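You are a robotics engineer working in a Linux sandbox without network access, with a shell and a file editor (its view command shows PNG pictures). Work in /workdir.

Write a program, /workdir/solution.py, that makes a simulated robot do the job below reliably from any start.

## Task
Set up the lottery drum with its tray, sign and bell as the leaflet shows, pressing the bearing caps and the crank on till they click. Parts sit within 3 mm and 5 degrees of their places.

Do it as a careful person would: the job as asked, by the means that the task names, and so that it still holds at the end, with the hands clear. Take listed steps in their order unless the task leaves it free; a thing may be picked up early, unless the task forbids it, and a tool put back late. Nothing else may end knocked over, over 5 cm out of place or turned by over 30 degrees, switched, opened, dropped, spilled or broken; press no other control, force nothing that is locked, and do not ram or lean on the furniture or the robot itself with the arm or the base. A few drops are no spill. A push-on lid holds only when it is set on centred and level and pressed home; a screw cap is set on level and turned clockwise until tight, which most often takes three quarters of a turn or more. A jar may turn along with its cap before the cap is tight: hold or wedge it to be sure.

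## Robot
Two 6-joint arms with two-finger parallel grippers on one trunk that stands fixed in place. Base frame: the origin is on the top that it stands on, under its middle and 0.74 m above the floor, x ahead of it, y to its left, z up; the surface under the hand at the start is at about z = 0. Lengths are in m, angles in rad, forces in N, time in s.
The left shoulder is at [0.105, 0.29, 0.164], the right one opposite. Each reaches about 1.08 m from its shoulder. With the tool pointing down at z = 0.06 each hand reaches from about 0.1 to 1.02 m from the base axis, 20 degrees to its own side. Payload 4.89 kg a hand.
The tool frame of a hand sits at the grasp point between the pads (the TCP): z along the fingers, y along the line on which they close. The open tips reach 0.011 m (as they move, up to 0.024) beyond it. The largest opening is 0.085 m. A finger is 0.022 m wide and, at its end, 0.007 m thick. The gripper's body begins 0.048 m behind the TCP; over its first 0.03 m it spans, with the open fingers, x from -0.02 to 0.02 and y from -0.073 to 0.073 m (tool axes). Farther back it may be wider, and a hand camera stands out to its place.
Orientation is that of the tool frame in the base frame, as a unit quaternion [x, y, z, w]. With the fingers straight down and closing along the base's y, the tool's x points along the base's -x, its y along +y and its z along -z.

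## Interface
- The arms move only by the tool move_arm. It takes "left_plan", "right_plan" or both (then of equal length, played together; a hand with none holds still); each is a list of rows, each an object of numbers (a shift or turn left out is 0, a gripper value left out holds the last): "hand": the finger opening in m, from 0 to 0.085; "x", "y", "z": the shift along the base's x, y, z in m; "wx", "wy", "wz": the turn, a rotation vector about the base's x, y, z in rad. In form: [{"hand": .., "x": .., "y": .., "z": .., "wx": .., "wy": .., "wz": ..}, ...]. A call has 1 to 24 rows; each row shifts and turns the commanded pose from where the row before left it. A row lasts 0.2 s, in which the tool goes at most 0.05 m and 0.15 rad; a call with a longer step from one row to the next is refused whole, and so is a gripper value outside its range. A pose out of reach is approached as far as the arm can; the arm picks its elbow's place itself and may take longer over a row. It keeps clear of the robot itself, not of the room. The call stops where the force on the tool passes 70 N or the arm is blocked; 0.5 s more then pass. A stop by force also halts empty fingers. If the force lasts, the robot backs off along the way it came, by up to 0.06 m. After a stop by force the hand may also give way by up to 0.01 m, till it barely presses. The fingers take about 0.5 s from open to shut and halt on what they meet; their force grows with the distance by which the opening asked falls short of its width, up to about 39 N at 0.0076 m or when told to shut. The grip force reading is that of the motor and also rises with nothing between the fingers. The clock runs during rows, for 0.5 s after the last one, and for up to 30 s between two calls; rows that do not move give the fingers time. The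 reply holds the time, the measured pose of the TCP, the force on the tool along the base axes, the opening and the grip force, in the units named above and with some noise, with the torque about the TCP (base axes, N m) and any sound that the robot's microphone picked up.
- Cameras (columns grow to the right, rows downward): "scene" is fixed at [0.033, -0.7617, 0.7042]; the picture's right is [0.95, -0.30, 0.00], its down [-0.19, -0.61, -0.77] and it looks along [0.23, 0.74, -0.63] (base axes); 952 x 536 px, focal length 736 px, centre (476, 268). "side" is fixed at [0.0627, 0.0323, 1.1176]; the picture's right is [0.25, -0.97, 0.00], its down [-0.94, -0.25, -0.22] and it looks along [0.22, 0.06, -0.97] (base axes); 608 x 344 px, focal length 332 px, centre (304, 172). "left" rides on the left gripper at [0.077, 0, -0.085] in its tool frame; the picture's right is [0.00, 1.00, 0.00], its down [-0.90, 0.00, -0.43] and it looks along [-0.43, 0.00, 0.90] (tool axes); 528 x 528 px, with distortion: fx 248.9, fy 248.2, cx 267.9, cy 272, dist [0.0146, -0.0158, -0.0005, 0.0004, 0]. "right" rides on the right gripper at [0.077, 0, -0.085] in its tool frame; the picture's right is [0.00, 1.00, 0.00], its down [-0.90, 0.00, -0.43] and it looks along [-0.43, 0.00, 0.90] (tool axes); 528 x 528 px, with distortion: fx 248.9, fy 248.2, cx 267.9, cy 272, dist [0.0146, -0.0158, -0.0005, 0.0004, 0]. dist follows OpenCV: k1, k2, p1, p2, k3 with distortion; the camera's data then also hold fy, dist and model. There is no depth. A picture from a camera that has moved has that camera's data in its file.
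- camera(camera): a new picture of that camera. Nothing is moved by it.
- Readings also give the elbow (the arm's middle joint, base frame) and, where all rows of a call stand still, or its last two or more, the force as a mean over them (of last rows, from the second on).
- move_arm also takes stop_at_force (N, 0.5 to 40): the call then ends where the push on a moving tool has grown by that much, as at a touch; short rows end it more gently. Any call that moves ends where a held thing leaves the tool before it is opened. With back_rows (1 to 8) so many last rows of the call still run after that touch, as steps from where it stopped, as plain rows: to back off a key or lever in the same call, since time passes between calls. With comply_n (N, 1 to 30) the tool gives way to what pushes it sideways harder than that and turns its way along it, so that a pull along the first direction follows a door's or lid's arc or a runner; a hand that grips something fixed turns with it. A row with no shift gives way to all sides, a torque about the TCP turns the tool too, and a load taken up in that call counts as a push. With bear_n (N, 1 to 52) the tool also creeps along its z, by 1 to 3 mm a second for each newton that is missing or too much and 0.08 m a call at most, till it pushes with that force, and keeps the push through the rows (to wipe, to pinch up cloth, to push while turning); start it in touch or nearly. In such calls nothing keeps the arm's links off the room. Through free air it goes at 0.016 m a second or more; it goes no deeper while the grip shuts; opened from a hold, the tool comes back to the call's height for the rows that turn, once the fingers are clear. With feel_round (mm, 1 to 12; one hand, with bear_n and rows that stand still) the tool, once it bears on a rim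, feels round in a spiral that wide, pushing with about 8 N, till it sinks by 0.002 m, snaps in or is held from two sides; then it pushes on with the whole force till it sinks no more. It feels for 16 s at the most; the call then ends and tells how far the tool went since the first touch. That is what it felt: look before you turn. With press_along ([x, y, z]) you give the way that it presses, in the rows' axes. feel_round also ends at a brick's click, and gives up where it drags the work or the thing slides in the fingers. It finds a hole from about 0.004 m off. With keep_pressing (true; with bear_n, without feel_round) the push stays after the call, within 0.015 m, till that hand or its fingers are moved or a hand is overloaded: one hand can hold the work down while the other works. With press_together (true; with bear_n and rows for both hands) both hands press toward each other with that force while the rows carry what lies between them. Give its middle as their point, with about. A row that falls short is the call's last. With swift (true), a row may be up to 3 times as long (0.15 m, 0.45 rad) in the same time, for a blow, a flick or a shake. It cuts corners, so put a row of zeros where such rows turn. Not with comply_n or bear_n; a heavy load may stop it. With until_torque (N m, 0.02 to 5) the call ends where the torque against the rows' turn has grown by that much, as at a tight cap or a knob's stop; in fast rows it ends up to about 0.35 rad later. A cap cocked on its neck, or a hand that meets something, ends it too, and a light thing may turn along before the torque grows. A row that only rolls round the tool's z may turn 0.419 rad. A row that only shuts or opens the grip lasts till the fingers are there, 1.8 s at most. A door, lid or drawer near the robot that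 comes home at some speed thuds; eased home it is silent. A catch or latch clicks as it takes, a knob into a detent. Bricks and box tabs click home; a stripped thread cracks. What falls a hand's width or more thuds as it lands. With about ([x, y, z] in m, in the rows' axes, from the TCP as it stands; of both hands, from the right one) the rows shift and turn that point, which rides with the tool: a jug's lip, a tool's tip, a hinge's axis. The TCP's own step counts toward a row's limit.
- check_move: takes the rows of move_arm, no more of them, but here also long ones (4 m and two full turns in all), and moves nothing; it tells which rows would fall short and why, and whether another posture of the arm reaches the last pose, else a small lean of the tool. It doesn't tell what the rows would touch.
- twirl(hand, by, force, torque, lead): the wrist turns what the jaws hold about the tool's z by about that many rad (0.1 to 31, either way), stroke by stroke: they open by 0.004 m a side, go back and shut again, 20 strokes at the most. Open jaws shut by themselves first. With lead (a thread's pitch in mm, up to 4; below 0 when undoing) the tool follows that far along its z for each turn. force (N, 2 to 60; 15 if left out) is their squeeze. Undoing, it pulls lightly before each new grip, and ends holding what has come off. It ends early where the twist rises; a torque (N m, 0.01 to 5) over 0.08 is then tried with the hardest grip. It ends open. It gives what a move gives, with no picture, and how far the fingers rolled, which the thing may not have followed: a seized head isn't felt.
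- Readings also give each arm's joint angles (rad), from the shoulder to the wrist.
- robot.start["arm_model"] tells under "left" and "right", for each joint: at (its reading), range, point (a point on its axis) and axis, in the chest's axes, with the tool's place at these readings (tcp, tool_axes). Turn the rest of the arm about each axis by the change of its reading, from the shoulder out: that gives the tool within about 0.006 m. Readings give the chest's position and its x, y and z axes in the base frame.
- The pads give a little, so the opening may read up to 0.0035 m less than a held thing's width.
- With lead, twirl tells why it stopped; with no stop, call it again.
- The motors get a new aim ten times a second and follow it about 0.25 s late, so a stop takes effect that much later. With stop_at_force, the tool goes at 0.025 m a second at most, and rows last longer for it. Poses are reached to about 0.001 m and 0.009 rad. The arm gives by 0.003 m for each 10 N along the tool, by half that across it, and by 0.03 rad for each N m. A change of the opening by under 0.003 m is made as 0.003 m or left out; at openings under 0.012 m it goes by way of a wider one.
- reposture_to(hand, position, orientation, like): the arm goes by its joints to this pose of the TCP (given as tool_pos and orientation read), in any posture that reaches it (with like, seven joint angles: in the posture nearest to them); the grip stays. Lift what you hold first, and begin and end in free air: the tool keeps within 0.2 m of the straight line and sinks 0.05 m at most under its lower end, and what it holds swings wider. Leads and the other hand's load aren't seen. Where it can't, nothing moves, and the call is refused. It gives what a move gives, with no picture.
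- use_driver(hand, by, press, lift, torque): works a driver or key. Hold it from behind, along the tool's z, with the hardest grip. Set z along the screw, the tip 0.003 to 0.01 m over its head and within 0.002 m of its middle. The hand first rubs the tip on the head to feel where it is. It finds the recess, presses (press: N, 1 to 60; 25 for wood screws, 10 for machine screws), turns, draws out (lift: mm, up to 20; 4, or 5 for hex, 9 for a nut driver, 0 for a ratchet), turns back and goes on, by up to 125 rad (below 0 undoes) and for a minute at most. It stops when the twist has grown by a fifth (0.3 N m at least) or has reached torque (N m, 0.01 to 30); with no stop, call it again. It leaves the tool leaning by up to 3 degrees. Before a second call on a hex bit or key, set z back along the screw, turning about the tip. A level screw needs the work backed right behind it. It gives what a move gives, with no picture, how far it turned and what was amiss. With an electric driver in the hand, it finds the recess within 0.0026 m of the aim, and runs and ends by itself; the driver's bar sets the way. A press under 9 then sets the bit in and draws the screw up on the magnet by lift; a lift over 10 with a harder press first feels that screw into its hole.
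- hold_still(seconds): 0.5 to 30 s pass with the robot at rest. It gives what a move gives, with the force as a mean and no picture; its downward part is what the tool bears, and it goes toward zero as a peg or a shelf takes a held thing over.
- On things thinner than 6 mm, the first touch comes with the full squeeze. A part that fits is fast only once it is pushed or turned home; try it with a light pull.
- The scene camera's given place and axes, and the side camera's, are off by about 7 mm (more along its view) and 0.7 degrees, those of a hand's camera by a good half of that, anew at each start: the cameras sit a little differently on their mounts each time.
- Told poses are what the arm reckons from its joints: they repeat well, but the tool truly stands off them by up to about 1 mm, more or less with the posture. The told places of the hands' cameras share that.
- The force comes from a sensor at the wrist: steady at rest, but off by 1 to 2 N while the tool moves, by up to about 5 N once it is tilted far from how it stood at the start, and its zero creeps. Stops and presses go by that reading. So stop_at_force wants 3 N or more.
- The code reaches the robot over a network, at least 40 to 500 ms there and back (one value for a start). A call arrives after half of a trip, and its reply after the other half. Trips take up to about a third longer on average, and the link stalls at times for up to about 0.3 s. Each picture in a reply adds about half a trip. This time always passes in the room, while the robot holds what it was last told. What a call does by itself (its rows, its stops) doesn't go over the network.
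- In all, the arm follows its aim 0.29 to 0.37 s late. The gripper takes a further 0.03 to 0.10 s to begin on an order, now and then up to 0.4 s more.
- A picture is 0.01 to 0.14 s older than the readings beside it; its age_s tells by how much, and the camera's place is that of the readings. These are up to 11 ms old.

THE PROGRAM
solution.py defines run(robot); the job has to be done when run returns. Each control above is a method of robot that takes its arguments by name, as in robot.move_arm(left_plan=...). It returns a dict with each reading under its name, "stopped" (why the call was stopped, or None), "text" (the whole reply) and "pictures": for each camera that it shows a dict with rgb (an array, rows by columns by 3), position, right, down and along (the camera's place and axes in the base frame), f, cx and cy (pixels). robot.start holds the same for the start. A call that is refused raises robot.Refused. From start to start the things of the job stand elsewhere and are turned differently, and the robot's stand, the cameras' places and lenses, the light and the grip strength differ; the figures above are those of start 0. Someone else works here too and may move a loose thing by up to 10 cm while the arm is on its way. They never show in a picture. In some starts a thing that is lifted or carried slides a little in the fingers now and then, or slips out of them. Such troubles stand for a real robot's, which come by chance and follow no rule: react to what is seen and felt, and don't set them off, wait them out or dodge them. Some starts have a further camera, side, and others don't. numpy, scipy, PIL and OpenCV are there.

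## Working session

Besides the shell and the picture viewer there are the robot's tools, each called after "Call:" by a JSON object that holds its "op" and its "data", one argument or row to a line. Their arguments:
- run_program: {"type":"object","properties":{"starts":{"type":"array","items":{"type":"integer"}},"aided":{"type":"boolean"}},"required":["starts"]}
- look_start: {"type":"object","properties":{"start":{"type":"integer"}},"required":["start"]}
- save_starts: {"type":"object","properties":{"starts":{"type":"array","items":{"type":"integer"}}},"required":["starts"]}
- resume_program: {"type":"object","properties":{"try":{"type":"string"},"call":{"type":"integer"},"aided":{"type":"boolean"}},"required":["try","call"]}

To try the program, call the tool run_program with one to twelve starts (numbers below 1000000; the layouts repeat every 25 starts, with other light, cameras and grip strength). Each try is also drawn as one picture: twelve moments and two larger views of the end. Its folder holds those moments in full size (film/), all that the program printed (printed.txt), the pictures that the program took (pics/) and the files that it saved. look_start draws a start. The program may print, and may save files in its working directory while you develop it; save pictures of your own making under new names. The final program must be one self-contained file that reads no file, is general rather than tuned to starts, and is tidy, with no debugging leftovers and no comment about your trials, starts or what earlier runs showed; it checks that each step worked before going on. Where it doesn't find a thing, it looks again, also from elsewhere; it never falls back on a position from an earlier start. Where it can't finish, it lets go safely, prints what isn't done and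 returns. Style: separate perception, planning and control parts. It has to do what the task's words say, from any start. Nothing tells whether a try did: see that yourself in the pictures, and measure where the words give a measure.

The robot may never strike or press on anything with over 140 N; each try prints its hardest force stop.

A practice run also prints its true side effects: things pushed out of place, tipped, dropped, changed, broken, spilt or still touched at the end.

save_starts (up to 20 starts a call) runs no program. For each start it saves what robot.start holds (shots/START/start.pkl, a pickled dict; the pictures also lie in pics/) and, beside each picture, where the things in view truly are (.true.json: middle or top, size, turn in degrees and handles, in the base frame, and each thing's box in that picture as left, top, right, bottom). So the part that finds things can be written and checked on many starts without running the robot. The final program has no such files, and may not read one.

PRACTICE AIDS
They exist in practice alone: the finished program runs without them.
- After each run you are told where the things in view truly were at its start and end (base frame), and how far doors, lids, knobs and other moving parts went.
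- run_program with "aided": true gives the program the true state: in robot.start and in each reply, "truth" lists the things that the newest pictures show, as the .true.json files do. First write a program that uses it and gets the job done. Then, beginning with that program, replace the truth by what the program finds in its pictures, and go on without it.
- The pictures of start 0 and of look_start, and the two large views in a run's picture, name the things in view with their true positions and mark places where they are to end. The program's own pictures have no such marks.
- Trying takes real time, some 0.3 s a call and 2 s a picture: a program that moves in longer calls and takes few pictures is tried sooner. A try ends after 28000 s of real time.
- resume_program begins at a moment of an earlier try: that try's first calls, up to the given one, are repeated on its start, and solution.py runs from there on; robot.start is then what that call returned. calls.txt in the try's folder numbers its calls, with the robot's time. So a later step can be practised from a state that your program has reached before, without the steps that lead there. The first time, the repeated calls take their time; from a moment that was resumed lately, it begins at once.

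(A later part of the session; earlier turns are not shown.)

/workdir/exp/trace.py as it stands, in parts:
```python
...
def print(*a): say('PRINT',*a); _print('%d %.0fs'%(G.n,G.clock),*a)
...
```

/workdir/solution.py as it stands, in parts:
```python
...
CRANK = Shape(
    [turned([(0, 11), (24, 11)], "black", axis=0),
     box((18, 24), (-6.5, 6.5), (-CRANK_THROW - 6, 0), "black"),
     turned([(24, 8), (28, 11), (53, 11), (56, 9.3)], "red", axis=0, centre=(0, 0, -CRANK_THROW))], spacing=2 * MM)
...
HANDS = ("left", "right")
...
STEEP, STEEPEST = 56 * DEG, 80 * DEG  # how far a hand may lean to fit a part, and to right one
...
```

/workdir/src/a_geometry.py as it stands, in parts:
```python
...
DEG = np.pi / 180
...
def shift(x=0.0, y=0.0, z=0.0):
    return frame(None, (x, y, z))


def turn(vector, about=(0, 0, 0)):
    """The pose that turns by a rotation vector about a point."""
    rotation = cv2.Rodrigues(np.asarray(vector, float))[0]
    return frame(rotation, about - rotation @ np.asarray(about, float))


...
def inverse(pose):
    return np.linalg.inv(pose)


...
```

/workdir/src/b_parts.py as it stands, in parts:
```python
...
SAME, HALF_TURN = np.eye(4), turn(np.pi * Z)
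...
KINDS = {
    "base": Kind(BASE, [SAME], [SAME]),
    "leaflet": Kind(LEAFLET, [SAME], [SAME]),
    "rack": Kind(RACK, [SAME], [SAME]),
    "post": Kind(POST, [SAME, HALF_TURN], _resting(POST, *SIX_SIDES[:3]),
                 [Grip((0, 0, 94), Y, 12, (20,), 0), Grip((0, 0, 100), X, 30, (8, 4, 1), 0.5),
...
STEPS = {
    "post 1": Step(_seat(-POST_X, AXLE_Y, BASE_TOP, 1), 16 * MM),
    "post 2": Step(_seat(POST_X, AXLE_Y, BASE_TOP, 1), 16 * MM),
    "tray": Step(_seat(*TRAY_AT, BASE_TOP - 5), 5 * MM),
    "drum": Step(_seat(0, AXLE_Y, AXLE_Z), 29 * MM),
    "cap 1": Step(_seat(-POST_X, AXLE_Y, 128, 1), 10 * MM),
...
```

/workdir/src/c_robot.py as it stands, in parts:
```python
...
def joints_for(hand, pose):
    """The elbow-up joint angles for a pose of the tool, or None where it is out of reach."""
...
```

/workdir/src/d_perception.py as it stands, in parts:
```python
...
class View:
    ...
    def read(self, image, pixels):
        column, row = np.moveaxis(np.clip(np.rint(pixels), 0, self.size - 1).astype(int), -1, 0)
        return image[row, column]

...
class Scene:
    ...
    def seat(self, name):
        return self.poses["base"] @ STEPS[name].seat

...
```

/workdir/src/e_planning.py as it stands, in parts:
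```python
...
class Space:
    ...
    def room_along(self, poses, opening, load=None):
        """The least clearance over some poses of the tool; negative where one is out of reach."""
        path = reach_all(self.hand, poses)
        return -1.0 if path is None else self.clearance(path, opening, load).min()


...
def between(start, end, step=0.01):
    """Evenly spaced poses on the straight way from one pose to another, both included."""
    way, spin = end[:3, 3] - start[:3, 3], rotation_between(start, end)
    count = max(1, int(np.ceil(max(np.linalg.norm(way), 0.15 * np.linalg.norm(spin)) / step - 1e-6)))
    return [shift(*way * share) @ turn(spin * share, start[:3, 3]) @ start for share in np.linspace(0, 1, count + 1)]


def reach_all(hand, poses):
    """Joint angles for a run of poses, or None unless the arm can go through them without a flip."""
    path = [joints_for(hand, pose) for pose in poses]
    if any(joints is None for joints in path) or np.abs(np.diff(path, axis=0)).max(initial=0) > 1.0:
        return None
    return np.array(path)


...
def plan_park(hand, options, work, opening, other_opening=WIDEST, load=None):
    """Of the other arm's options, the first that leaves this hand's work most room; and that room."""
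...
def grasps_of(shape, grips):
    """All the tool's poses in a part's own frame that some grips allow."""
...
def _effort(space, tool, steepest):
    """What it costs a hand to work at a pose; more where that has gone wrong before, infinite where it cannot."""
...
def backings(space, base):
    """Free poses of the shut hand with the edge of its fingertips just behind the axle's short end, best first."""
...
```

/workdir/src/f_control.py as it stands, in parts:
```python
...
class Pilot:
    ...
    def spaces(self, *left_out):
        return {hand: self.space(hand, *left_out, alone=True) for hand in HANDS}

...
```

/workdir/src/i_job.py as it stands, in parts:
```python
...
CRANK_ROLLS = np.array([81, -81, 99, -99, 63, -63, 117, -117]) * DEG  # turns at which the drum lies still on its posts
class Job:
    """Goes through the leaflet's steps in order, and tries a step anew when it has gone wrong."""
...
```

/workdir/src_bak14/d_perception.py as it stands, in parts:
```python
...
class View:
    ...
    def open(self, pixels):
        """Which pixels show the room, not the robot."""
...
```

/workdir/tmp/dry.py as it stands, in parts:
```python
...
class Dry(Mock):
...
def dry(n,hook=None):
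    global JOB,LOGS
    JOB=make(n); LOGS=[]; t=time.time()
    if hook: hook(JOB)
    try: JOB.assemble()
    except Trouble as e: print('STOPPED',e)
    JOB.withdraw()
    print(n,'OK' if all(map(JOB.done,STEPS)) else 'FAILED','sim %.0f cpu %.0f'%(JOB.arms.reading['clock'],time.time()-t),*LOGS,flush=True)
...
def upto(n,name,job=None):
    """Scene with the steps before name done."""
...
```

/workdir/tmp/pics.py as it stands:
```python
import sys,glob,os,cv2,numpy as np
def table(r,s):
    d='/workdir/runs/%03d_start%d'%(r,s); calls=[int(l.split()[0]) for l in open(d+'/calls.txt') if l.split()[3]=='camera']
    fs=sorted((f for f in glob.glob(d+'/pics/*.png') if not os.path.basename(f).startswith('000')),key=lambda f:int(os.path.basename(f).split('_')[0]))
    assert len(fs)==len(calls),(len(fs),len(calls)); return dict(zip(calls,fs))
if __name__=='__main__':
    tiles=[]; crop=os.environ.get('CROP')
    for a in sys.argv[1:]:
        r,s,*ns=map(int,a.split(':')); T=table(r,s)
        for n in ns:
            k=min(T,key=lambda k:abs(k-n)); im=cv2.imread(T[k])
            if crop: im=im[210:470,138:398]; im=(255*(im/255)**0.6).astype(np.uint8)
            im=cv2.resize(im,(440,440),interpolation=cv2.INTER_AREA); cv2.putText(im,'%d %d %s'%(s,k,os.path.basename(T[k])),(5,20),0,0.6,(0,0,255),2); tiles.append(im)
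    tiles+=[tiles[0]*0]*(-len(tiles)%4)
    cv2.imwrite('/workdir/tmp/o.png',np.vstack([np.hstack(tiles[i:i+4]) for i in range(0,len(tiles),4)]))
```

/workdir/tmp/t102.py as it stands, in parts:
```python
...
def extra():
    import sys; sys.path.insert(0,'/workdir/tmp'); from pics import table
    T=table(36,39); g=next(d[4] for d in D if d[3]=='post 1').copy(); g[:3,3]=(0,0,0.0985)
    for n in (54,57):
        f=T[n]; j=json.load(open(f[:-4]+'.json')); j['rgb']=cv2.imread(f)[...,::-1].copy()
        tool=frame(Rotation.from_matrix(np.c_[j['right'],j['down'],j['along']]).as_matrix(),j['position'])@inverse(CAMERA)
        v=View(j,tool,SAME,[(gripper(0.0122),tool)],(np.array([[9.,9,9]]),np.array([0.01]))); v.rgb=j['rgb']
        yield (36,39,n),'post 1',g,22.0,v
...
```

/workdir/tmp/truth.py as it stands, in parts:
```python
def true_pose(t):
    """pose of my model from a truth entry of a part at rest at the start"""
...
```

```bash
cd /workdir && cat tmp/dry.py; cat exp/trace.py; cat exp/r165.py; grep -c . runs/042_start176/calls.txt; sed -n 290,366p runs/042_start176/calls.txt | awk '{printf "%s:%s:%s ",$1,$2,substr($4,1,2)}'
```

```text
# planning-only dry run: perception replaced by truth
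import sys,traceback
exec(open('/workdir/tmp/rdev.py').read()); exec(open('/workdir/tmp/mock.py').read())
ATTEMPTS=2
class Dry(Mock):
    def __init__(s,n):
        super().__init__(n); s.job=None; s.grip=None
    def check_move(s,**k): return {}
    def move_arm(s,left_plan=None,right_plan=None,**kw):
        r=super().move_arm(left_plan,right_plan,**kw); r['stopped']=None; r['heard']='snap' if 'bear_n' in kw else None
        for h in HANDS:
            if s.grip and s.grip[0]==h and r[h+'_width']<s.grip[1]: r[h+'_width']=s.grip[1]
        return r
@functools.lru_cache(None)
def known(): return [make(n).true for n in range(12)]
def synth(seed):
    R=np.random.default_rng(seed); job=make(seed%12); L=job.true['leaflet']; K=known()
    balls=np.vstack([forward(h,job.arms.joints(h))[1][0] for h in HANDS]); rad=np.tile(BALL_RADII,2)
    while True:
        P={'leaflet':L}; B=[(LEAFLET,L),(MAST,SAME),(ARM_FEET,SAME)]
        for k in 'base drum rack crank bell tray'.split()+['cap 1','cap 2']:
            sh=FULL_RACK if k=='rack' else kind_of(k).shape
            for _ in range(30):
                src=K[R.integers(12)]; p=L@inverse(src['leaflet'])@src[k if k[:3]!='cap' else 'cap %d'%R.integers(1,3)]
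                a=R.uniform(-180,180) if k[:3] in('cap','tra') else R.uniform(-12,12)+(90*R.integers(4) if k=='base' and R.uniform()<0.4 else 0)
                p=shift(*R.uniform(-0.025,0.025,2))@turn(a*DEG*Z,place(p,sh.centre))@p; pts=place(p,sh.probes)
                if room_among(pts,B).min()>0.013 and min(room_among(place(q,o.probes),[(sh,p)]).min() for o,q in B)>0.013 and (np.linalg.norm(pts[:,None]-balls,axis=2)-rad).min()>0.01: break
            else: break
            P[k]=p; B.append((sh,p))
        else: break
    job.true=P; return job
def make(n,things=None):
    if n>=100: return synth(n)
    m=Dry(n); job=Job(m); m.job=job; P={}
    D=pickle.load(open(f'/workdir/runs/006_start{n+25}/data.pkl','rb')) if n<12 else m.start; T=[(NAMES[t['name']],)+true_pose(t) for t in D['truth'] if t['name'] in NAMES]
    if n==13: P['leaflet']=[pickle.load(open(sorted(glob.glob('/workdir/runs/030_start13/0*.pkl'))[0],'rb'))['scene']['poses']['leaflet']]
    for k,sh,p in T: P.setdefault(k,[]).append(p)
    P={k:v[0] for k,v in P.items() if k not in('cap','post','sign')}|{'cap 1':P['cap'][0],'cap 2':P['cap'][1],'_sign':P['sign'][0]}
    if (inverse(P['rack'])@P['_sign'])[1,3]<0: P['rack']=P['rack']@HALF_TURN
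    job.true=P; job.n=n; return job
class V:
    def __init__(s,T): s.mount=None; s.tool=T; s.eye=place(T,CAMERA[:3,3])
_pv=Pilot.view; _gs=golden_spots
Pilot.view=lambda s,hand,picture=None: V(s.arms.pose(hand)) if picture is None else _pv(s,hand,picture)
golden_spots=lambda views,area:_gs([v for v in views if isinstance(v,View)],area)
search_leaflet=lambda views:(1,JOB.true['leaflet'])
_wa=walls_around
walls_around=lambda leaflet,views:pickle.load(open("/workdir/tmp/walls.pkl","rb"))[JOB.n] if JOB.n<12 else _wa(JOB.true['leaflet'],[_pv(JOB.pilot,'left',JOB.arms.robot.start['pictures']['left'])])
WALL=0.55
fit=lambda shape,pose,*a,**k:pose
slid_in_hand=lambda shape,g,views:g
between_pads=lambda *a:1
def _find(s,name,views=None,sure=0):
    if name in s.scene.poses:
        pt=place(s.scene.poses[name],kind_of(name).shape.centre); s.look_at(pt*(1,1,0)+0.02*Z,0.28,s.scene.group(name)); return s._enter(name,JOB.true.get('lost '+name,s.scene.poses[name]))
    s._enter(name,JOB.true[name])
Lookout.find=_find; Lookout.review=lambda s,v:None; Lookout.measure=lambda s,n,v:None; Lookout.shows=lambda s,n,v:1
def _roll(s,span): s.views_of('drum',2); return s.scene.roll_of('drum')
Lookout.drum_roll=_roll
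def _pk(s,hand,rel,out): s._line_up(hand,rel,0); return 0
Fitter._peck=_pk
def _po(s,hand,rel,stand): s._line_up(hand,rel,0); return True
Fitter._push_on=_po
_feel=Arms.feel
def feel(s,hand,target,force,step=0.004):
    _feel(s,hand,target,force,step); f=sys._getframe(1).f_code.co_name
    if f=='set_down' and step<0.002: _feel(s,hand,shift(z=0.012)@target,force); return True
    if f=='shove' and step<0.002 and not sys._getframe(1).f_locals['shove'].pushing: _feel(s,hand,shift(z=0.005)@target,force); return True
    if f=='press_cap': _feel(s,hand,shift(z=0.006)@target,force); return True
    return False
Arms.feel=feel
_pick=Fitter.pick
def pick(s,name,carry):
    s.arms.robot.grip=(carry.hand,carry.grasp.width); LOGS.append('%s:%s/%.0f/%.0f-%.0f°/%.1f'%(name,carry.hand[0],carry.grasp.width*1e3,slant(s.scene.poses[name]@carry.grasp.tool)/DEG,slant(carry.target@carry.grasp.tool)/DEG,carry.cost)); _pick(s,name,carry)
Fitter.pick=pick
_dr=Fitter.shove
def dr(s,name,d):
    _dr(s,name,d); LOGS.append(('push%s' if d.pushing else 'drag%s')%(d.way[:2]*100).round().astype(int)); sc=s.scene; k=kind_of(name); P=sc.poses[name]
    pts=place(P,k.shape.probes)
    if name!='drum' and room_among(pts,sc.bodies(name)).min()>0.004:
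        o=[(P[2,:3]@(r@t)[2,:3],r@t) for r in k.rests for t in k.twins]; r=max(o,key=first)[1]; c=place(P,k.shape.centre)
        a=max(np.arange(72)*5*DEG,key=lambda a:np.trace((turn(a*Z)@r)[:3,:3].T@P[:3,:3])); sc.poses[name]=shift(c[0],c[1],float(sc.floor(c[None])[0]))@turn(a*Z)@r
Fitter.shove=dr
_lg=Fitter._let_go
def lg(s,*a): s.arms.robot.grip=None; _lg(s,*a)
Fitter._let_go=lg
_td=Fitter.turn_drum
def td(s,*a): _td(s,*a); LOGS.append('roll %.0f'%(s.scene.roll_of('drum')/DEG))
Fitter.turn_drum=td
def dry(n,hook=None):
    global JOB,LOGS
    JOB=make(n); LOGS=[]; t=time.time()
    if hook: hook(JOB)
    try: JOB.assemble()
    except Trouble as e: print('STOPPED',e)
    JOB.withdraw()
    print(n,'OK' if all(map(JOB.done,STEPS)) else 'FAILED','sim %.0f cpu %.0f'%(JOB.arms.reading['clock'],time.time()-t),*LOGS,flush=True)
if __name__=='__main__' and len(sys.argv)>1 and sys.argv[0].endswith('dry.py'):
    for n in map(int,sys.argv[1:]): dry(n)
def why(space,joints,opening,load=None):
    import copy
    names={id(k.shape):n for n,k in KINDS.items()}|{id(MAST):'mast',id(NEXT_PLACE):'next'}
    def part(**k):
        s=copy.copy(space); s.bodies=[]; s.planes=np.array([(0,0,1,9.)]); s.pans=(-9,9); s.shunned=[]; s.other_balls=space.other_balls[:1]; s.other_radii=space.other_radii[:1]
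        vars(s).update(k); return s.clearance(joints,opening,load).min()
    own=part(); out={'self':own}
    for i,p in enumerate(space.planes): out['plane%d'%i]=part(planes=p[None])
    for i,b in enumerate(space.bodies): out[names.get(id(b[0]),'gripper')+str(i)]=part(bodies=[b])
    out['pans']=part(pans=space.pans); out['otherarm']=part(other_balls=space.other_balls,other_radii=space.other_radii)
    return {k:round(v*1000) for k,v in out.items() if v<0.03 and (k=='self' or v<own)}
def upto(n,name,job=None):
    """Scene with the steps before name done."""
    global JOB,LOGS
    JOB=job or make(n); LOGS=[]; sc=JOB.scene; sc.add('leaflet',JOB.true['leaflet']); sc.walls=walls_around(None,None)
    for k in 'base rack drum bell tray crank'.split()+['cap 1','cap 2']: JOB.lookout._enter(k,JOB.true[k])
    for k in STEPS:
        if k==name: break
        sc.add(k,sc.seat(k),'drum' if k=='crank' else 'base')
    return JOB
def explain(job,name,pose,top=6):
    kind=kind_of(name); sp=job.pilot.spaces(name)
    for h in HANDS:
        R=[]
        for g in grasps_of(kind.shape,[*kind.grips,*kind.spares]):
            T=pose@g.tool; e=_effort(sp[h],T,STEEPEST)
            if np.isfinite(e):
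                o=release_opening(g); R.append((grasp_room(sp[h],kind.shape,pose,g,o),g,T,o))
        R.sort(key=first,reverse=True); print(' ',h,len(R),'reachable,',sum(r[0]>WORK_MARGIN for r in R),'free; pans',np.round(sp[h].pans,2))
        for room,g,T,o in R[:top]:
            ps=[shift(z=u)@T for u in(0,.015,.04,.07,.1)]; q=reach_all(h,ps); q2=reach_all(h,[backed_off(T,b) for b in(0,.02,.04,.06)])
            print('     room %.0f w%.0f slant %.0f z'%(room*1e3,g.width*1e3,slant(T)/DEG),T[:3,2].round(1),'x',T[:3,0].round(1),None if q is None else why(sp[h],q,g.width),None if q2 is None else why(sp[h],q2,o),'other %.0f'%(1e3*plan_park(h,parks(sp[OTHER[h]]),work_of(h,T),o)[1]))
import pickle,time,traceback,os
np.set_printoptions(precision=2,suppress=True,linewidth=200)
NAMES={'lottery drum base':'base','drum post':'post','prize sign':'sign','post rack':'rack','ball tray':'tray','bearing cap':'cap','hand bell':'bell','lottery drum':'drum','drum crank':'crank','lottery drum leaflet':'leaflet'}
KNOWN={'text','pictures','truth','clock','chest position','chest axes'}|{h+'_'+k for h in HANDS for k in('tool_pos','orientation','wrist_force','moment','width','gripper_force','joint angles','elbow')}
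def heading(pose): return np.arctan2(pose[1,0],pose[0,0])
def six(D): return np.r_[D[:3,3]*1000,Rotation.from_matrix(D[:3,:3]).as_rotvec()/DEG].round(1)
def brief(r):
    return ' | '.join((a+': '+str(b))[:260] for a,b in r.items() if a not in KNOWN and b and 'joints allow' not in a and 'mean force' not in a and not a.startswith('stopped in')).replace("the force on the tool changed by as much as was asked; the commanded pose now lies on the row's line, as far along as the tool got",'force')
class G: limit=4200; cpu=1400; wall=5000; w0=time.time(); n=0; clock=0; last=[]; job=None; depth=0; pics=0; t0=time.process_time()
_print=print
def say(*a):
    with open('trace.txt','a') as f: _print('%4d %4.0fs'%(G.n,G.clock)+' '*G.depth,*a,file=f)
def print(*a): say('PRINT',*a); _print('%d %.0fs'%(G.n,G.clock),*a)
class Spy:
    def __init__(s,robot): s.r=robot; s.start=robot.start; s.Refused=robot.Refused
    def __getattr__(s,k):
        f=getattr(s.r,k)
        def g(**kw):
            if G.clock>G.limit or time.process_time()-G.t0>G.cpu or time.time()-G.w0>G.wall: raise RuntimeError('time limit')
            G.n+=1; r=f(**kw); G.clock=r.get('clock',G.clock)
            if k=='camera':
                G.pics+=1; G.last=[t for t in r.get('truth') or [] if isinstance(t,dict) and 'centre' in t]
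            if k=='move_arm' and (r['stopped'] and not(kw.get('stop_at_force')==6 and 'as much as was asked' in r['stopped'] and len(kw.get('left_plan') or kw['right_plan'])>13) or r.get('heard') or 'bear_n' in kw):
                say('  >',{a:b for a,b in kw.items() if 'plan' not in a and a!='press_along'},brief(r),*[np.array(r[h+'_wrist_force']) for h in HANDS if h+'_plan' in kw])
            return r
        return g
def truth(*kinds):
    sc=G.job.scene; B=inverse(sc.poses['base'])
    for t in G.last:
        if NAMES.get(t['name']) in kinds: say('  truth',NAMES[t['name']],(place(B,t['centre'])*1000).round(1),'yaw',round(wrap(t['yaw']*DEG-heading(sc.poses['base']))/DEG,1),'tilt',t['tilt'],t['foot_top_z'])
def arg(a):
    if isinstance(a,str): return a
    if isinstance(a,Carry): return '%s w%.0f/%.0f slant %.0f cost %.2f'%(a.hand,a.grasp.width*1e3,a.opening*1e3,slant(a.target@a.grasp.tool)/DEG,a.cost)
    if isinstance(a,np.ndarray): return str((a[:3,3] if a.ndim==2 else a).round(3))+(' %.0fdeg'%(heading(a)/DEG) if a.ndim==2 else '')
    if isinstance(a,(float,np.floating)): return '%.3f'%a
    return ''
def wrap_method(cls,name,before=True,after=None):
    f=getattr(cls,name)
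    def g(s,*a,**k):
        if before: say(name,*filter(None,map(arg,a)))
        G.depth+=1
        try: r=f(s,*a,**k)
        except Trouble as e:
            say('! %s: %s'%(name,e)); raise
        finally: G.depth-=1
        if after: after(s,r,*a)
        return r
    setattr(cls,name,g)
def wrap_func(name,after):
    f=globals()[name]
    def g(*a,**k):
        t=time.process_time(); r=f(*a,**k); after(r,time.process_time()-t,*a); return r
    globals()[name]=g
_measure=Lookout.measure
def measure(s,name,views):
    old=s.scene.poses[name]; shape=kind_of(name).shape
    try: _measure(s,name,views)
    finally:
        say('  measured',name,six(inverse(old)@s.scene.poses[name]),np.round(likeness(shape,s.scene.poses[name],views,s.scene.bodies(name)),2))
        if name=='base': truth('base')
Lookout.measure=measure
wrap_method(Lookout,'_safe_pans',False,lambda s,r,h,v: say('  safe pans',h,np.round(r,2))); wrap_method(Lookout,'find'); wrap_method(Lookout,'_closer',True,lambda s,r,*a: say('  closer %.2f'%r[0],arg(r[1])))
LOG={}
_view=Pilot.view
def view(s,hand,picture=None):
    v=_view(s,hand,picture); v.n=G.n
    if hand not in HANDS: return v
    LOG[G.n,hand]=dict(hand=hand,read={k:x for k,x in s.arms.reading.items() if k not in('pictures','truth','arm_model')},mount=s.mounts[hand].copy(),poses=dict(s.scene.poses),holders=dict(s.scene.holders),loads={h:l and (l.name,l.pose,l.gripped,tuple(l.grasp),l.target) for h,l in s.loads.items()},truth=G.last)
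    return v
Pilot.view=view
wrap_method(Lookout,'_search',False,lambda s,r,name,views,*a_: say('  search',name,len(views),*['%.2f%s'%(a,arg(b)) for a,b in r[:4]]))
wrap_method(Lookout,'look_at',False,lambda s,r,p,*a: say('  looked at',p.round(2),'from',r.eye.round(2)))
wrap_method(Lookout,'_calibrate',False,lambda s,r,h,e: say('  mount',h,six(s.pilot.mounts[h])))
_shows=Lookout.shows
def shows(s,name,views):
    r=_shows(s,name,views)
    if r<0.55 or s.scene.holders[name]: say('  shows',name,round(r,2),round(likeness(kind_of(name).shape,s.scene.poses[name],views,s.scene.bodies(name))[1],2))
    if s.scene.holders[name]: truth(name.split()[0])
    return r
Lookout.shows=shows
wrap_method(Lookout,'drum_roll',False,lambda s,r,*a:(say('  drum roll',round(r/DEG,1)),truth('drum','crank')))
for m in 'pick set_down seat press_cap press_crank turn_drum shove'.split(): wrap_method(Fitter,m)
wrap_method(Pilot,'go_over',False); wrap_method(Pilot,'shun'); wrap_method(Pilot,'go_to_best',False)
_track=Fitter._track
def track(s,hand,views):
    t=time.process_time(); r=_track(s,hand,views); new=s.pilot.loads[hand]; T=s.arms.pose(hand)
    if new:
        c=place(T@new.pose,new.shape.centre)
        tr=[(((np.array(t['centre'])-c)*1000).round(1),t['tilt']) for t in G.last if NAMES.get(t['name'])==new.name.split()[0] and np.linalg.norm(c-t['centre'])<0.04]
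        say('  slid',six(new.pose@inverse(new.gripped))[:3],'w %.1f'%(s.arms.opening(hand)*1e3),'truth-model',*tr,'%.1fs'%(time.process_time()-t))
    return r
Fitter._track=track
wrap_func('between_pads',lambda r,t,*a: say('  between fingers %.2f'%r))
def inseat(s,hand):
    l=s.pilot.loads[hand]; return (place(inverse(s.scene.poses['base'])@s.arms.pose(hand)@l.pose,(0,0,0))-STEPS[l.name].seat[:3,3])*1000
def _pecked(s,r,hand,rel,out):
    l=s.pilot.loads[hand]; say('  peck',((rel-STEPS[l.name].seat)[:2,3]*1000).round(1),'-> %.1f'%(r*1000),inseat(s,hand).round(1)[:2],'F',(s.arms.force(hand)@s.scene.poses['base'][:3,:3]).round(1))
wrap_method(Fitter,'_peck',False,_pecked)
wrap_method(Fitter,'_slide_in',False)
wrap_method(Fitter,'_push_on',False,lambda s,r,*a: say('  home',r))
def _crept(s,r,hand,step,zero,stand):
    B=G.job.scene.poses['base'][:3,:3]
    say('  crept %.1f'%(step@B[:,0]*1000),inseat(G.job.fitter,hand).round(1),'F',((s.force(hand)-zero)@B).round(1),'helper',((s.pose(OTHER[hand])-stand)[:3,3]@B*1000).round(1),'w %.1f'%(s.opening(hand)*1e3))
wrap_method(Arms,'creep',False,_crept)
wrap_func('plan_carry',lambda r,t,*a: t>3 and say('  plan_carry',r and arg(r),'%.1fs'%t))
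wrap_func('plan_relay',lambda r,t,*a: say('  plan_relay',r and arg(r),'%.1fs'%t))
wrap_func('plan_shove',lambda r,t,*a: say('  plan_shove',r and (r.hand,r.way,r.pushing),'%.1fs'%t))
wrap_func('hatch_contrasts',lambda r,t,*a: say('  hatch',r))
wrap_method(Lookout,'_right_way_up',False,lambda s,r,name,pose,views: say('  way up %.2f -> %.2f'%(pose[2,2],r[2,2])))
wrap_func('plan_stroke',lambda r,t,*a: say('  stroke',r and (r.hand,round(r.angle/DEG)),'%.1fs'%t))
wrap_func('search_roll',lambda r,t,*a: say('  roll score %.2f %.1fs'%(r[0],t)))
def save(tag):
    j=G.job; sc=j.scene
    say('== checkpoint',tag,'cpu %.0f'%(time.process_time()-G.t0),'pics',G.pics)
    pickle.dump(dict(n=G.n,scene=vars(sc),mounts=j.pilot.mounts,aim=j.arms.aim,clicked=j.clicked,loads={h:l and (l.name,l.pose,l.gripped,tuple(l.grasp),l.target) for h,l in j.pilot.loads.items()}),open('%04d.pkl'%G.n,'wb'))
_persist=Job.persist
def persist(s,title,action):
    save('before '+title); return _persist(s,title,action)
Job.persist=persist
_init=Job.__init__
RESUME=None
def init(s,robot):
    _init(s,robot); G.job=s
    if RESUME:
        D=pickle.load(open(RESUME,'rb')); G.n=D['n']; vars(s.scene).update(D['scene']); s.pilot.mounts,s.arms.aim,s.clicked=D['mounts'],D['aim'],D['clicked']
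        s.pilot.loads={h:l and Load(kind_of(l[0]).shape,l[1],l[2],l[0],Grasp(*l[3]),l[4]) for h,l in D['loads'].items()}; s.lookout.uncalibrated.clear()
        s.lookout.survey=lambda:None
Job.__init__=init
_run=run
def run(robot):
    try: _run(Spy(robot))
    except RuntimeError as e: print(e)
    except Exception: print(traceback.format_exc())
    pickle.dump(LOG,open('views.pkl','wb'))
    print('END %d calls %.0fs cpu %.0f'%(G.n,G.clock,time.process_time()-G.t0),'pics',G.pics)
RESUME='/workdir/tmp/ck165.pkl'
G.limit=900
RELEASE_GAP=0.006
def _asm(s): s.persist('post 2',functools.partial(s.do_step,'post 2'))
Job.assemble=_asm
404
290:595.4:mo 291:598.0:mo 292:598.5:ch 293:603.0:mo 294:603.4:ca 295:609.7:mo 296:613.4:mo 297:613.8:ca 298:616.2:mo 299:619.2:mo 300:620.8:mo 301:623.0:mo 302:623.5:ch 303:625.6:mo 304:625.9:ca 305:627.6:ch 306:629.5:mo 307:633.1:mo 308:633.4:ca 309:634.1:ch 310:639.1:mo 311:642.6:mo 312:643.0:ca 313:643.7:ch 314:646.0:mo 315:649.6:mo 316:649.9:ca 317:659.1:ch 318:661.9:mo 319:662.2:ca 320:662.9:ch 321:666.0:mo 322:666.4:ca 323:668.0:ch 324:671.8:mo 325:672.1:ca 326:678.2:mo 327:680.1:mo 328:680.5:ca 329:682.5:mo 330:685.3:mo 331:686.6:mo 332:688.0:mo 333:688.3:ca 334:690.1:mo 335:691.5:mo 336:693.4:mo 337:695.5:ch 338:701.0:mo 339:703.9:mo 340:708.8:mo 341:713.7:mo 342:714.3:ch 343:718.8:mo 344:719.2:ca 345:725.7:mo 346:729.6:mo 347:729.9:ca 348:732.6:mo 349:735.5:mo 350:737.0:mo 351:739.1:mo 352:739.7:ch 353:741.9:mo 354:742.2:ca 355:744.3:ch 356:746.3:mo 357:749.6:mo 358:750.0:ca 359:750.8:ch 360:755.7:mo 361:759.1:mo 362:759.4:ca 363:760.3:ch 364:762.6:mo 365:766.2:mo 366:766.5:ca 
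```

Call:
{"op": "save_starts", "data": {
  "starts": [176,58,60]
}}

```text
shots/176: start.pkl, pics/000_scene.true.json, pics/000_right.true.json, pics/000_left.true.json, pics/000_side.true.json
shots/58: start.pkl, pics/000_scene.true.json, pics/000_right.true.json, pics/000_left.true.json, pics/000_side.true.json
shots/60: start.pkl, pics/000_scene.true.json, pics/000_right.true.json, pics/000_left.true.json, pics/000_side.true.json
```

```bash
cd /workdir && cat tmp/mock.py; ls shots | tr '\n' ' '
```

```text
import pickle,glob,json,time,sys
class Mock:
    class Refused(Exception): pass
    def __init__(s,n):
        s.start=pickle.load(open(f'/workdir/shots/{n}/start.pkl','rb'))
        T={}
        for f in glob.glob(f'/workdir/shots/{n}/pics/*.true.json'):
            for t in json.load(open(f))['things']: T[(t['name'],tuple(t['centre']))]=t
        s.start['truth']=list(T.values()); s.r=dict(s.start); s.calls=0
        s.P={h:frame(Rotation.from_quat(s.r[h+'_orientation']).as_matrix(),s.r[h+'_tool_pos']) for h in HANDS}
    def move_arm(s,left_plan=None,right_plan=None,**kw):
        s.r=dict(s.r); s.calls+=1
        for h,rows in(('left',left_plan),('right',right_plan)):
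            if not rows: continue
            assert 1<=len(rows)<=24
            for r in rows:
                d=np.array([r.get(k,0) for k in('x','y','z')]); w=np.array([r.get(k,0) for k in('wx','wy','wz')])
                assert np.linalg.norm(d)<=0.05 and np.linalg.norm(w)<=0.15
                s.P[h]=shift(*d)@turn(w,s.P[h][:3,3])@s.P[h]
                if 'hand' in r: s.r[h+'_width']=r['hand']
            q=joints_for(h,s.P[h])
            if q is None: print('MOCK: out of reach',h)
            else: s.r[h+'_joint angles']=list(np.insert(q,2,0))
            s.r[h+'_tool_pos']=list(s.P[h][:3,3]); s.r[h+'_orientation']=list(Rotation.from_matrix(s.P[h][:3,:3]).as_quat())
        s.r['clock']+=0.9+0.2*len(left_plan or right_plan)
        return s.r
    def camera(s,camera): return dict(pictures={camera:s.start['pictures'][camera]},truth=s.start['truth'])
0 1 10 11 12 13 14 15 16 17 176 18 19 2 20 21 22 23 3 4 46 5 58 6 60 7 71 8 9 96 
```

```bash
cd /workdir && cat > tmp/real.py <<'EOF'
# dry-run jobs from the poses a run reported (middle x y, turned deg); rack from posts/sign
def true_job(n,extra={}):
    m=Dry(n); job=Job(m); m.job=job; P={}
    for t in m.start['truth']:
        if t['name'] in NAMES: P.setdefault(NAMES[t['name']],[]).append(true_pose(t)[1])
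    for k,v in extra.items(): P.setdefault(k,[]).append(v)
    P={k:v[0] for k,v in P.items() if k not in('cap','post','sign')}|{'cap 1':P['cap'][0],'cap 2':P['cap'][1],'_sign':P['sign'][0]}
    if (inverse(P['rack'])@P['_sign'])[1,3]<0: P['rack']=P['rack']@HALF_TURN
    job.true=P; job.n=n; return job
EOF
cat > tmp/t107.py <<'EOF'
import sys; ns=list(map(int,sys.argv[1:])); sys.argv=sys.argv[:1]
exec(open('/workdir/tmp/t52.py').read()); exec(open('/workdir/tmp/real.py').read())
make=true_job
for n in ns: dry(n)
EOF
timeout 500 python tmp/t107.py 176 2>&1 | cut -c1-400
```

```text
176 OK sim 556 cpu 22 post 1:r/12/0-0°/0.7 post 2:r/12/0-0°/0.4 tray:r/70/0-0°/1.5 drum:r/54/0-0°/0.3 cap 1:r/37/15-15°/1.7 cap 2:r/37/15-15°/1.8 roll -81 crank:l/22/0-9°/1.0 roll 0 sign:r/6/0-0°/0.5 bell:r/16/0-0°/0.0 roll 0
```

```bash
cd /workdir && md5sum solution.py && cat > tmp/t108.py <<'EOF'
import sys; ns=list(map(int,sys.argv[1:])); sys.argv=sys.argv[:1]
exec(open('/workdir/tmp/t52.py').read()); exec(open('/workdir/tmp/real.py').read())
make=true_job
_pc=plan_carry
def plan_carry(spaces,shape,grasps,pose,targets,leads_on=anyhow,steepest=STEEP):
    if shape is CRANK:
        for h in HANDS:
            c=_pc(spaces,shape,grasps,pose,targets,lambda hand,*a: hand==h and leads_on(hand,*a),steepest); print(h,c and (c.cost,(c.target@c.grasp.tool)[:3]))
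        return c
    return _pc(spaces,shape,grasps,pose,targets,leads_on,steepest)
for n in ns: dry(n)
EOF
timeout 500 python tmp/t108.py 176 2>&1 | cut -c1-400; python tmp/pics.py 42:176:262:270:280:286:294:325:333:344
```

```text
79d6f31bd4b3317c071b3c276a7da47f  solution.py
```

View /workdir/tmp/o.png

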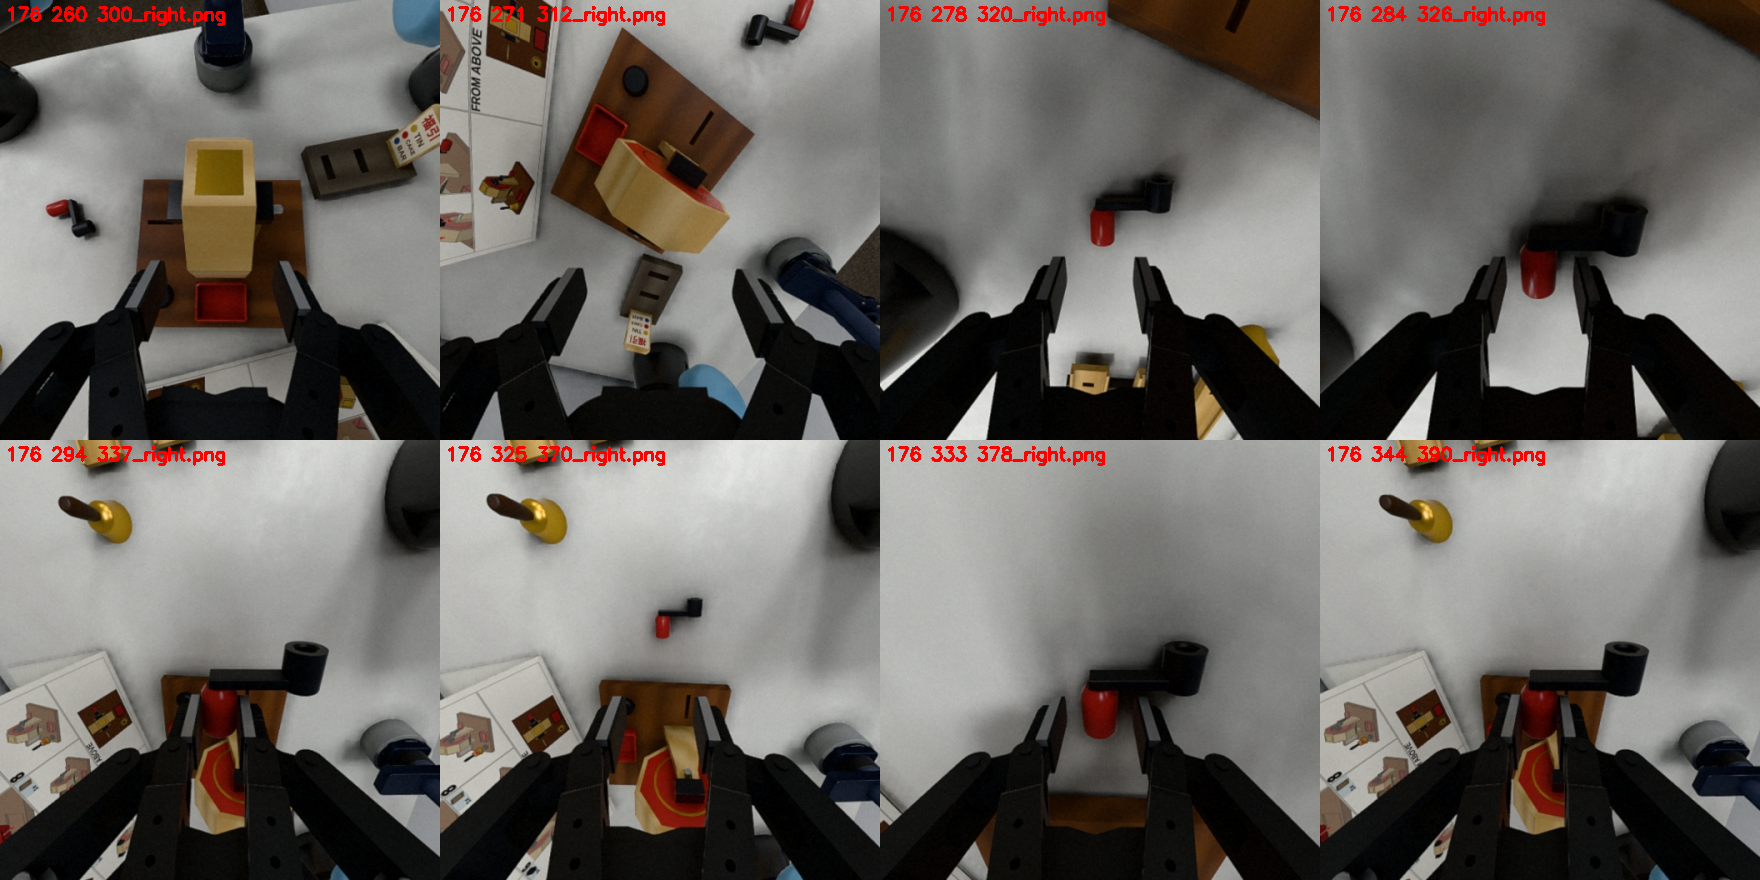

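```bash
cd /workdir && OMP_NUM_THREADS=1 timeout 150 python -u tmp/t108.py 176 > tmp/o1.txt 2>&1; echo rc $?; cut -c1-400 tmp/o1.txt | head -60
```

```text
rc 124
left (np.float64(0.9632183005332716), array([[-0.05, -0.99, -0.16,  0.36],
       [-1.  ,  0.05,  0.01,  0.08],
       [-0.  ,  0.16, -0.99,  0.13]]))
right None
left (np.float64(0.9735781779145148), array([[-0.05, -0.99, -0.16,  0.36],
       [-1.  ,  0.05,  0.01,  0.08],
       [-0.  ,  0.16, -0.99,  0.13]]))
right None
left (np.float64(0.9419109112600534), array([[-0.05, -0.99, -0.16,  0.36],
       [-1.  ,  0.05,  0.01,  0.08],
       [-0.  ,  0.16, -0.99,  0.13]]))
```

```bash
cd /workdir && cat > tmp/t108.py <<'EOF'
import sys; ns=list(map(int,sys.argv[1:])); sys.argv=sys.argv[:1]
exec(open('/workdir/tmp/t52.py').read()); exec(open('/workdir/tmp/real.py').read())
job=upto(176,'crank',true_job(176)); sc=job.scene; base=sc.poses['base']; sp=job.pilot.spaces('crank')
print('walls',sc.walls,'pans',{h:np.array(sp[h].pans) for h in HANDS})
opts=backings(sp['left'],base); print(len(opts),'backings')
for o in opts: print('  ',o[:3,3],o[:3,2],joints_for('left',o))
for roll in CRANK_ROLLS:
  target=sc.seat('crank')@turn(roll*X)
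  for g in grasps_of(CRANK,KINDS['crank'].grips):
    tool=target@g.tool
    if not np.isfinite(_effort(sp['right'],tool,STEEP)): continue
    start,load=shift(*(STEPS["crank"].entry + 0.008) * base[:3, 0]) @ tool, (CRANK, inverse(tool) @ target)
    way,opening=between(start, shift(z=0.2) @ start, 0.03),0.033
    r=sp['right'].room_along(way,opening,load)
    if r<0.002: continue
    best,room=plan_park('right',[joints_for('left',p) for p in opts],reach_all('right',[tool]+way),opening,0,load)
    if room>0: print('roll %.0f'%(roll/DEG),'cost %.2f'%g.cost,tool[:3,2],tool[:3,0],'r %.3f room %.3f'%(r,room),best)
EOF
OMP_NUM_THREADS=1 timeout 100 python -u tmp/t108.py 176 > tmp/o1.txt 2>&1; echo rc $?; cut -c1-250 tmp/o1.txt | head -70
```

```text
rc 0
walls [array([-0.98, -0.19, -0.  ,  0.68]), array([ 0.22, -0.98, -0.  ,  0.51])] pans {'left': array([-0.4 ,  3.14]), 'right': array([-3.14,  3.14])}
23 backings
   [ 0.3  -0.09  0.13] [ 0.03  0.5  -0.87] [1.01 0.5  1.47 1.53 1.86 2.6 ]
   [ 0.3  -0.09  0.13] [ 0.03  0.5  -0.87] [ 1.01  0.5   1.47  1.53  1.86 -0.55]
   [ 0.31 -0.09  0.13] [-0.27  0.51 -0.81] [0.92 0.6  1.31 1.29 1.67 2.38]
   [ 0.31 -0.09  0.13] [-0.27  0.51 -0.81] [ 0.92  0.6   1.31  1.29  1.67 -0.77]
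   [ 0.3  -0.09  0.13] [ 0.32  0.48 -0.81] [ 1.11  0.46  1.6   1.71  2.1  -0.32]
   [ 0.3  -0.09  0.13] [ 0.04  0.67 -0.74] [ 1.05  0.63  1.31  1.29  1.94 -0.45]
   [ 0.3  -0.09  0.13] [ 0.04  0.67 -0.74] [1.05 0.63 1.31 1.29 1.94 2.69]
   [ 0.3  -0.09  0.13] [-0.22  0.68 -0.7 ] [0.97 0.72 1.16 1.1  1.78 2.44]
   [ 0.3  -0.09  0.13] [-0.22  0.68 -0.7 ] [ 0.97  0.72  1.16  1.1   1.78 -0.7 ]
   [ 0.3  -0.09  0.13] [ 0.29  0.65 -0.7 ] [ 1.13  0.59  1.42  1.42  2.14 -0.18]
   [ 0.3  -0.09  0.13] [ 0.32  0.48 -0.81] [1.11 0.46 1.6  1.71 2.1  2.82]
   [ 0.31 -0.09  0.13] [-0.53  0.53 -0.66] [0.85 0.74 1.13 1.02 1.52 2.15]
   [ 0.31 -0.09  0.13] [-0.53  0.53 -0.66] [ 0.85  0.74  1.13  1.02  1.52 -0.99]
   [ 0.29 -0.09  0.13] [ 0.58  0.47 -0.66] [ 1.21  0.47  1.7   1.83  2.36 -0.07]
   [ 0.31 -0.09  0.13] [-0.44  0.69 -0.57] [0.91 0.84 1.   0.87 1.65 2.19]
   [ 0.31 -0.09  0.13] [-0.44  0.69 -0.57] [ 0.91  0.84  1.    0.87  1.65 -0.95]
   [ 0.29 -0.09  0.13] [ 0.51  0.64 -0.57] [1.21 0.59 1.49 1.45 2.36 0.13]
   [ 0.31 -0.09  0.13] [-0.68  0.54 -0.5 ] [0.81 0.86 0.99 0.8  1.44 1.98]
   [ 0.31 -0.09  0.13] [-0.68  0.54 -0.5 ] [ 0.81  0.86  0.99  0.8   1.44 -1.16]
   [ 0.31 -0.09  0.12] [-0.57  0.7  -0.43] [0.88 0.95 0.86 0.68 1.58 2.01]
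   [ 0.31 -0.09  0.12] [-0.57  0.7  -0.43] [ 0.88  0.95  0.86  0.68  1.58 -1.13]
   [ 0.29 -0.09  0.12] [ 0.64  0.64 -0.43] [1.25 0.63 1.51 1.38 2.51 0.43]
   [ 0.29 -0.09  0.12] [ 0.64  0.64 -0.43] [ 1.25  0.63  1.51  1.38  2.51 -2.72]
roll -81 cost 0.00 [-0.16  0.01 -0.99] [-0.05 -1.   -0.  ] r 0.008 room 0.006 [1.25 0.63 1.51 1.38 2.51 0.43]
roll -81 cost 0.25 [-0.16  0.01 -0.99] [-0.05 -1.   -0.  ] r 0.008 room 0.007 [1.25 0.63 1.51 1.38 2.51 0.43]
roll -81 cost 0.50 [-0.16  0.01 -0.99] [-0.05 -1.   -0.  ] r 0.008 room 0.008 [1.25 0.63 1.51 1.38 2.51 0.43]
roll -81 cost 0.00 [-0.16  0.01 -0.99] [0.05 1.   0.  ] r 0.008 room 0.006 [1.25 0.63 1.51 1.38 2.51 0.43]
roll -81 cost 0.25 [-0.16  0.01 -0.99] [0.05 1.   0.  ] r 0.008 room 0.007 [1.25 0.63 1.51 1.38 2.51 0.43]
roll -81 cost 0.50 [-0.16  0.01 -0.99] [0.05 1.   0.  ] r 0.008 room 0.008 [1.25 0.63 1.51 1.38 2.51 0.43]
roll -81 cost 0.00 [-0.16 -0.25 -0.95] [-0.01 -0.97  0.26] r 0.008 room 0.019 [ 1.21  0.47  1.7   1.83  2.36 -0.07]
roll -81 cost 0.25 [-0.16 -0.25 -0.95] [-0.01 -0.97  0.26] r 0.008 room 0.019 [ 1.21  0.47  1.7   1.83  2.36 -0.07]
roll -81 cost 0.50 [-0.16 -0.25 -0.95] [-0.01 -0.97  0.26] r 0.008 room 0.019 [ 1.21  0.47  1.7   1.83  2.36 -0.07]
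roll -81 cost 0.00 [-0.16 -0.25 -0.95] [ 0.01  0.97 -0.26] r 0.008 room 0.019 [ 1.21  0.47  1.7   1.83  2.36 -0.07]
roll -81 cost 0.25 [-0.16 -0.25 -0.95] [ 0.01  0.97 -0.26] r 0.008 room 0.019 [ 1.21  0.47  1.7   1.83  2.36 -0.07]
roll -81 cost 0.50 [-0.16 -0.25 -0.95] [ 0.01  0.97 -0.26] r 0.008 room 0.019 [ 1.21  0.47  1.7   1.83  2.36 -0.07]
roll -63 cost 0.00 [-0.42  0.28 -0.86] [-0.17 -0.96 -0.23] r 0.008 room 0.018 [ 1.21  0.47  1.7   1.83  2.36 -0.07]
roll -63 cost 0.25 [-0.42  0.28 -0.86] [-0.17 -0.96 -0.23] r 0.008 room 0.019 [ 1.21  0.47  1.7   1.83  2.36 -0.07]
roll -63 cost 0.50 [-0.42  0.28 -0.86] [-0.17 -0.96 -0.23] r 0.008 room 0.019 [ 1.21  0.47  1.7   1.83  2.36 -0.07]
roll -63 cost 0.00 [-0.42  0.28 -0.86] [0.17 0.96 0.23] r 0.008 room 0.018 [ 1.21  0.47  1.7   1.83  2.36 -0.07]
roll -63 cost 0.25 [-0.42  0.28 -0.86] [0.17 0.96 0.23] r 0.008 room 0.019 [ 1.21  0.47  1.7   1.83  2.36 -0.07]
roll -63 cost 0.50 [-0.42  0.28 -0.86] [0.17 0.96 0.23] r 0.008 room 0.019 [ 1.21  0.47  1.7   1.83  2.36 -0.07]
roll -63 cost 0.00 [-0.45  0.02 -0.89] [-0.05 -1.   -0.  ] r 0.008 room 0.007 [ 1.11  0.46  1.6   1.71  2.1  -0.32]
roll -63 cost 0.25 [-0.45  0.02 -0.89] [-0.05 -1.   -0.  ] r 0.008 room 0.008 [ 1.11  0.46  1.6   1.71  2.1  -0.32]
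roll -63 cost 0.50 [-0.45  0.02 -0.89] [-0.05 -1.   -0.  ] r 0.008 room 0.009 [ 1.11  0.46  1.6   1.71  2.1  -0.32]
roll -63 cost 0.00 [-0.45  0.02 -0.89] [0.05 1.   0.  ] r 0.008 room 0.007 [ 1.11  0.46  1.6   1.71  2.1  -0.32]
roll -63 cost 0.25 [-0.45  0.02 -0.89] [0.05 1.   0.  ] r 0.008 room 0.008 [ 1.11  0.46  1.6   1.71  2.1  -0.32]
roll -63 cost 0.50 [-0.45  0.02 -0.89] [0.05 1.   0.  ] r 0.008 room 0.009 [ 1.11  0.46  1.6   1.71  2.1  -0.32]
roll -63 cost 0.00 [-0.45 -0.24 -0.86] [ 0.07 -0.97  0.23] r 0.008 room 0.002 [ 1.11  0.46  1.6   1.71  2.1  -0.32]
roll -63 cost 0.25 [-0.45 -0.24 -0.86] [ 0.07 -0.97  0.23] r 0.008 room 0.003 [ 1.11  0.46  1.6   1.71  2.1  -0.32]
roll -63 cost 0.50 [-0.45 -0.24 -0.86] [ 0.07 -0.97  0.23] r 0.008 room 0.004 [ 1.11  0.46  1.6   1.71  2.1  -0.32]
roll -63 cost 0.00 [-0.45 -0.24 -0.86] [-0.07  0.97 -0.23] r 0.008 room 0.002 [ 1.11  0.46  1.6   1.71  2.1  -0.32]
roll -63 cost 0.25 [-0.45 -0.24 -0.86] [-0.07  0.97 -0.23] r 0.008 room 0.003 [ 1.11  0.46  1.6   1.71  2.1  -0.32]
roll -63 cost 0.50 [-0.45 -0.24 -0.86] [-0.07  0.97 -0.23] r 0.008 room 0.004 [ 1.11  0.46  1.6   1.71  2.1  -0.32]
roll 117 cost 0.00 [-0.42 -0.48 -0.77] [-0.18  0.88 -0.45] r 0.008 room 0.005 [ 1.21  0.47  1.7   1.83  2.36 -0.07]
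roll 117 cost 0.25 [-0.42 -0.48 -0.77] [-0.18  0.88 -0.45] r 0.008 room 0.004 [ 1.21  0.47  1.7   1.83  2.36 -0.07]
roll 117 cost 0.50 [-0.42 -0.48 -0.77] [-0.18  0.88 -0.45] r 0.008 room 0.004 [ 1.21  0.47  1.7   1.83  2.36 -0.07]
roll 117 cost 0.00 [-0.42 -0.48 -0.77] [ 0.18 -0.88  0.45] r 0.008 room 0.005 [ 1.21  0.47  1.7   1.83  2.36 -0.07]
roll 117 cost 0.25 [-0.42 -0.48 -0.77] [ 0.18 -0.88  0.45] r 0.008 room 0.004 [ 1.21  0.47  1.7   1.83  2.36 -0.07]
roll 117 cost 0.50 [-0.42 -0.48 -0.77] [ 0.18 -0.88  0.45] r 0.008 room 0.004 [ 1.21  0.47  1.7   1.83  2.36 -0.07]
roll 117 cost 0.00 [-0.45 -0.24 -0.86] [-0.07  0.97 -0.23] r 0.008 room 0.015 [1.25 0.63 1.51 1.38 2.51 0.43]
roll 117 cost 0.25 [-0.45 -0.24 -0.86] [-0.07  0.97 -0.23] r 0.008 room 0.015 [1.25 0.63 1.51 1.38 2.51 0.43]
roll 117 cost 0.50 [-0.45 -0.24 -0.86] [-0.07  0.97 -0.23] r 0.008 room 0.014 [1.25 0.63 1.51 1.38 2.51 0.43]
roll 117 cost 0.00 [-0.45 -0.24 -0.86] [ 0.07 -0.97  0.23] r 0.008 room 0.015 [1.25 0.63 1.51 1.38 2.51 0.43]
roll 117 cost 0.25 [-0.45 -0.24 -0.86] [ 0.07 -0.97  0.23] r 0.008 room 0.015 [1.25 0.63 1.51 1.38 2.51 0.43]
roll 117 cost 0.50 [-0.45 -0.24 -0.86] [ 0.07 -0.97  0.23] r 0.008 room 0.014 [1.25 0.63 1.51 1.38 2.51 0.43]
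roll 117 cost 0.00 [-0.45  0.02 -0.89] [ 0.05  1.   -0.  ] r 0.008 room 0.007 [1.25 0.63 1.51 1.38 2.51 0.43]
roll 117 cost 0.25 [-0.45  0.02 -0.89] [ 0.05  1.   -0.  ] r 0.008 room 0.009 [1.25 0.63 1.51 1.38 2.51 0.43]
roll 117 cost 0.50 [-0.45  0.02 -0.89] [ 0.05  1.   -0.  ] r 0.008 room 0.011 [1.25 0.63 1.51 1.38 2.51 0.43]
```

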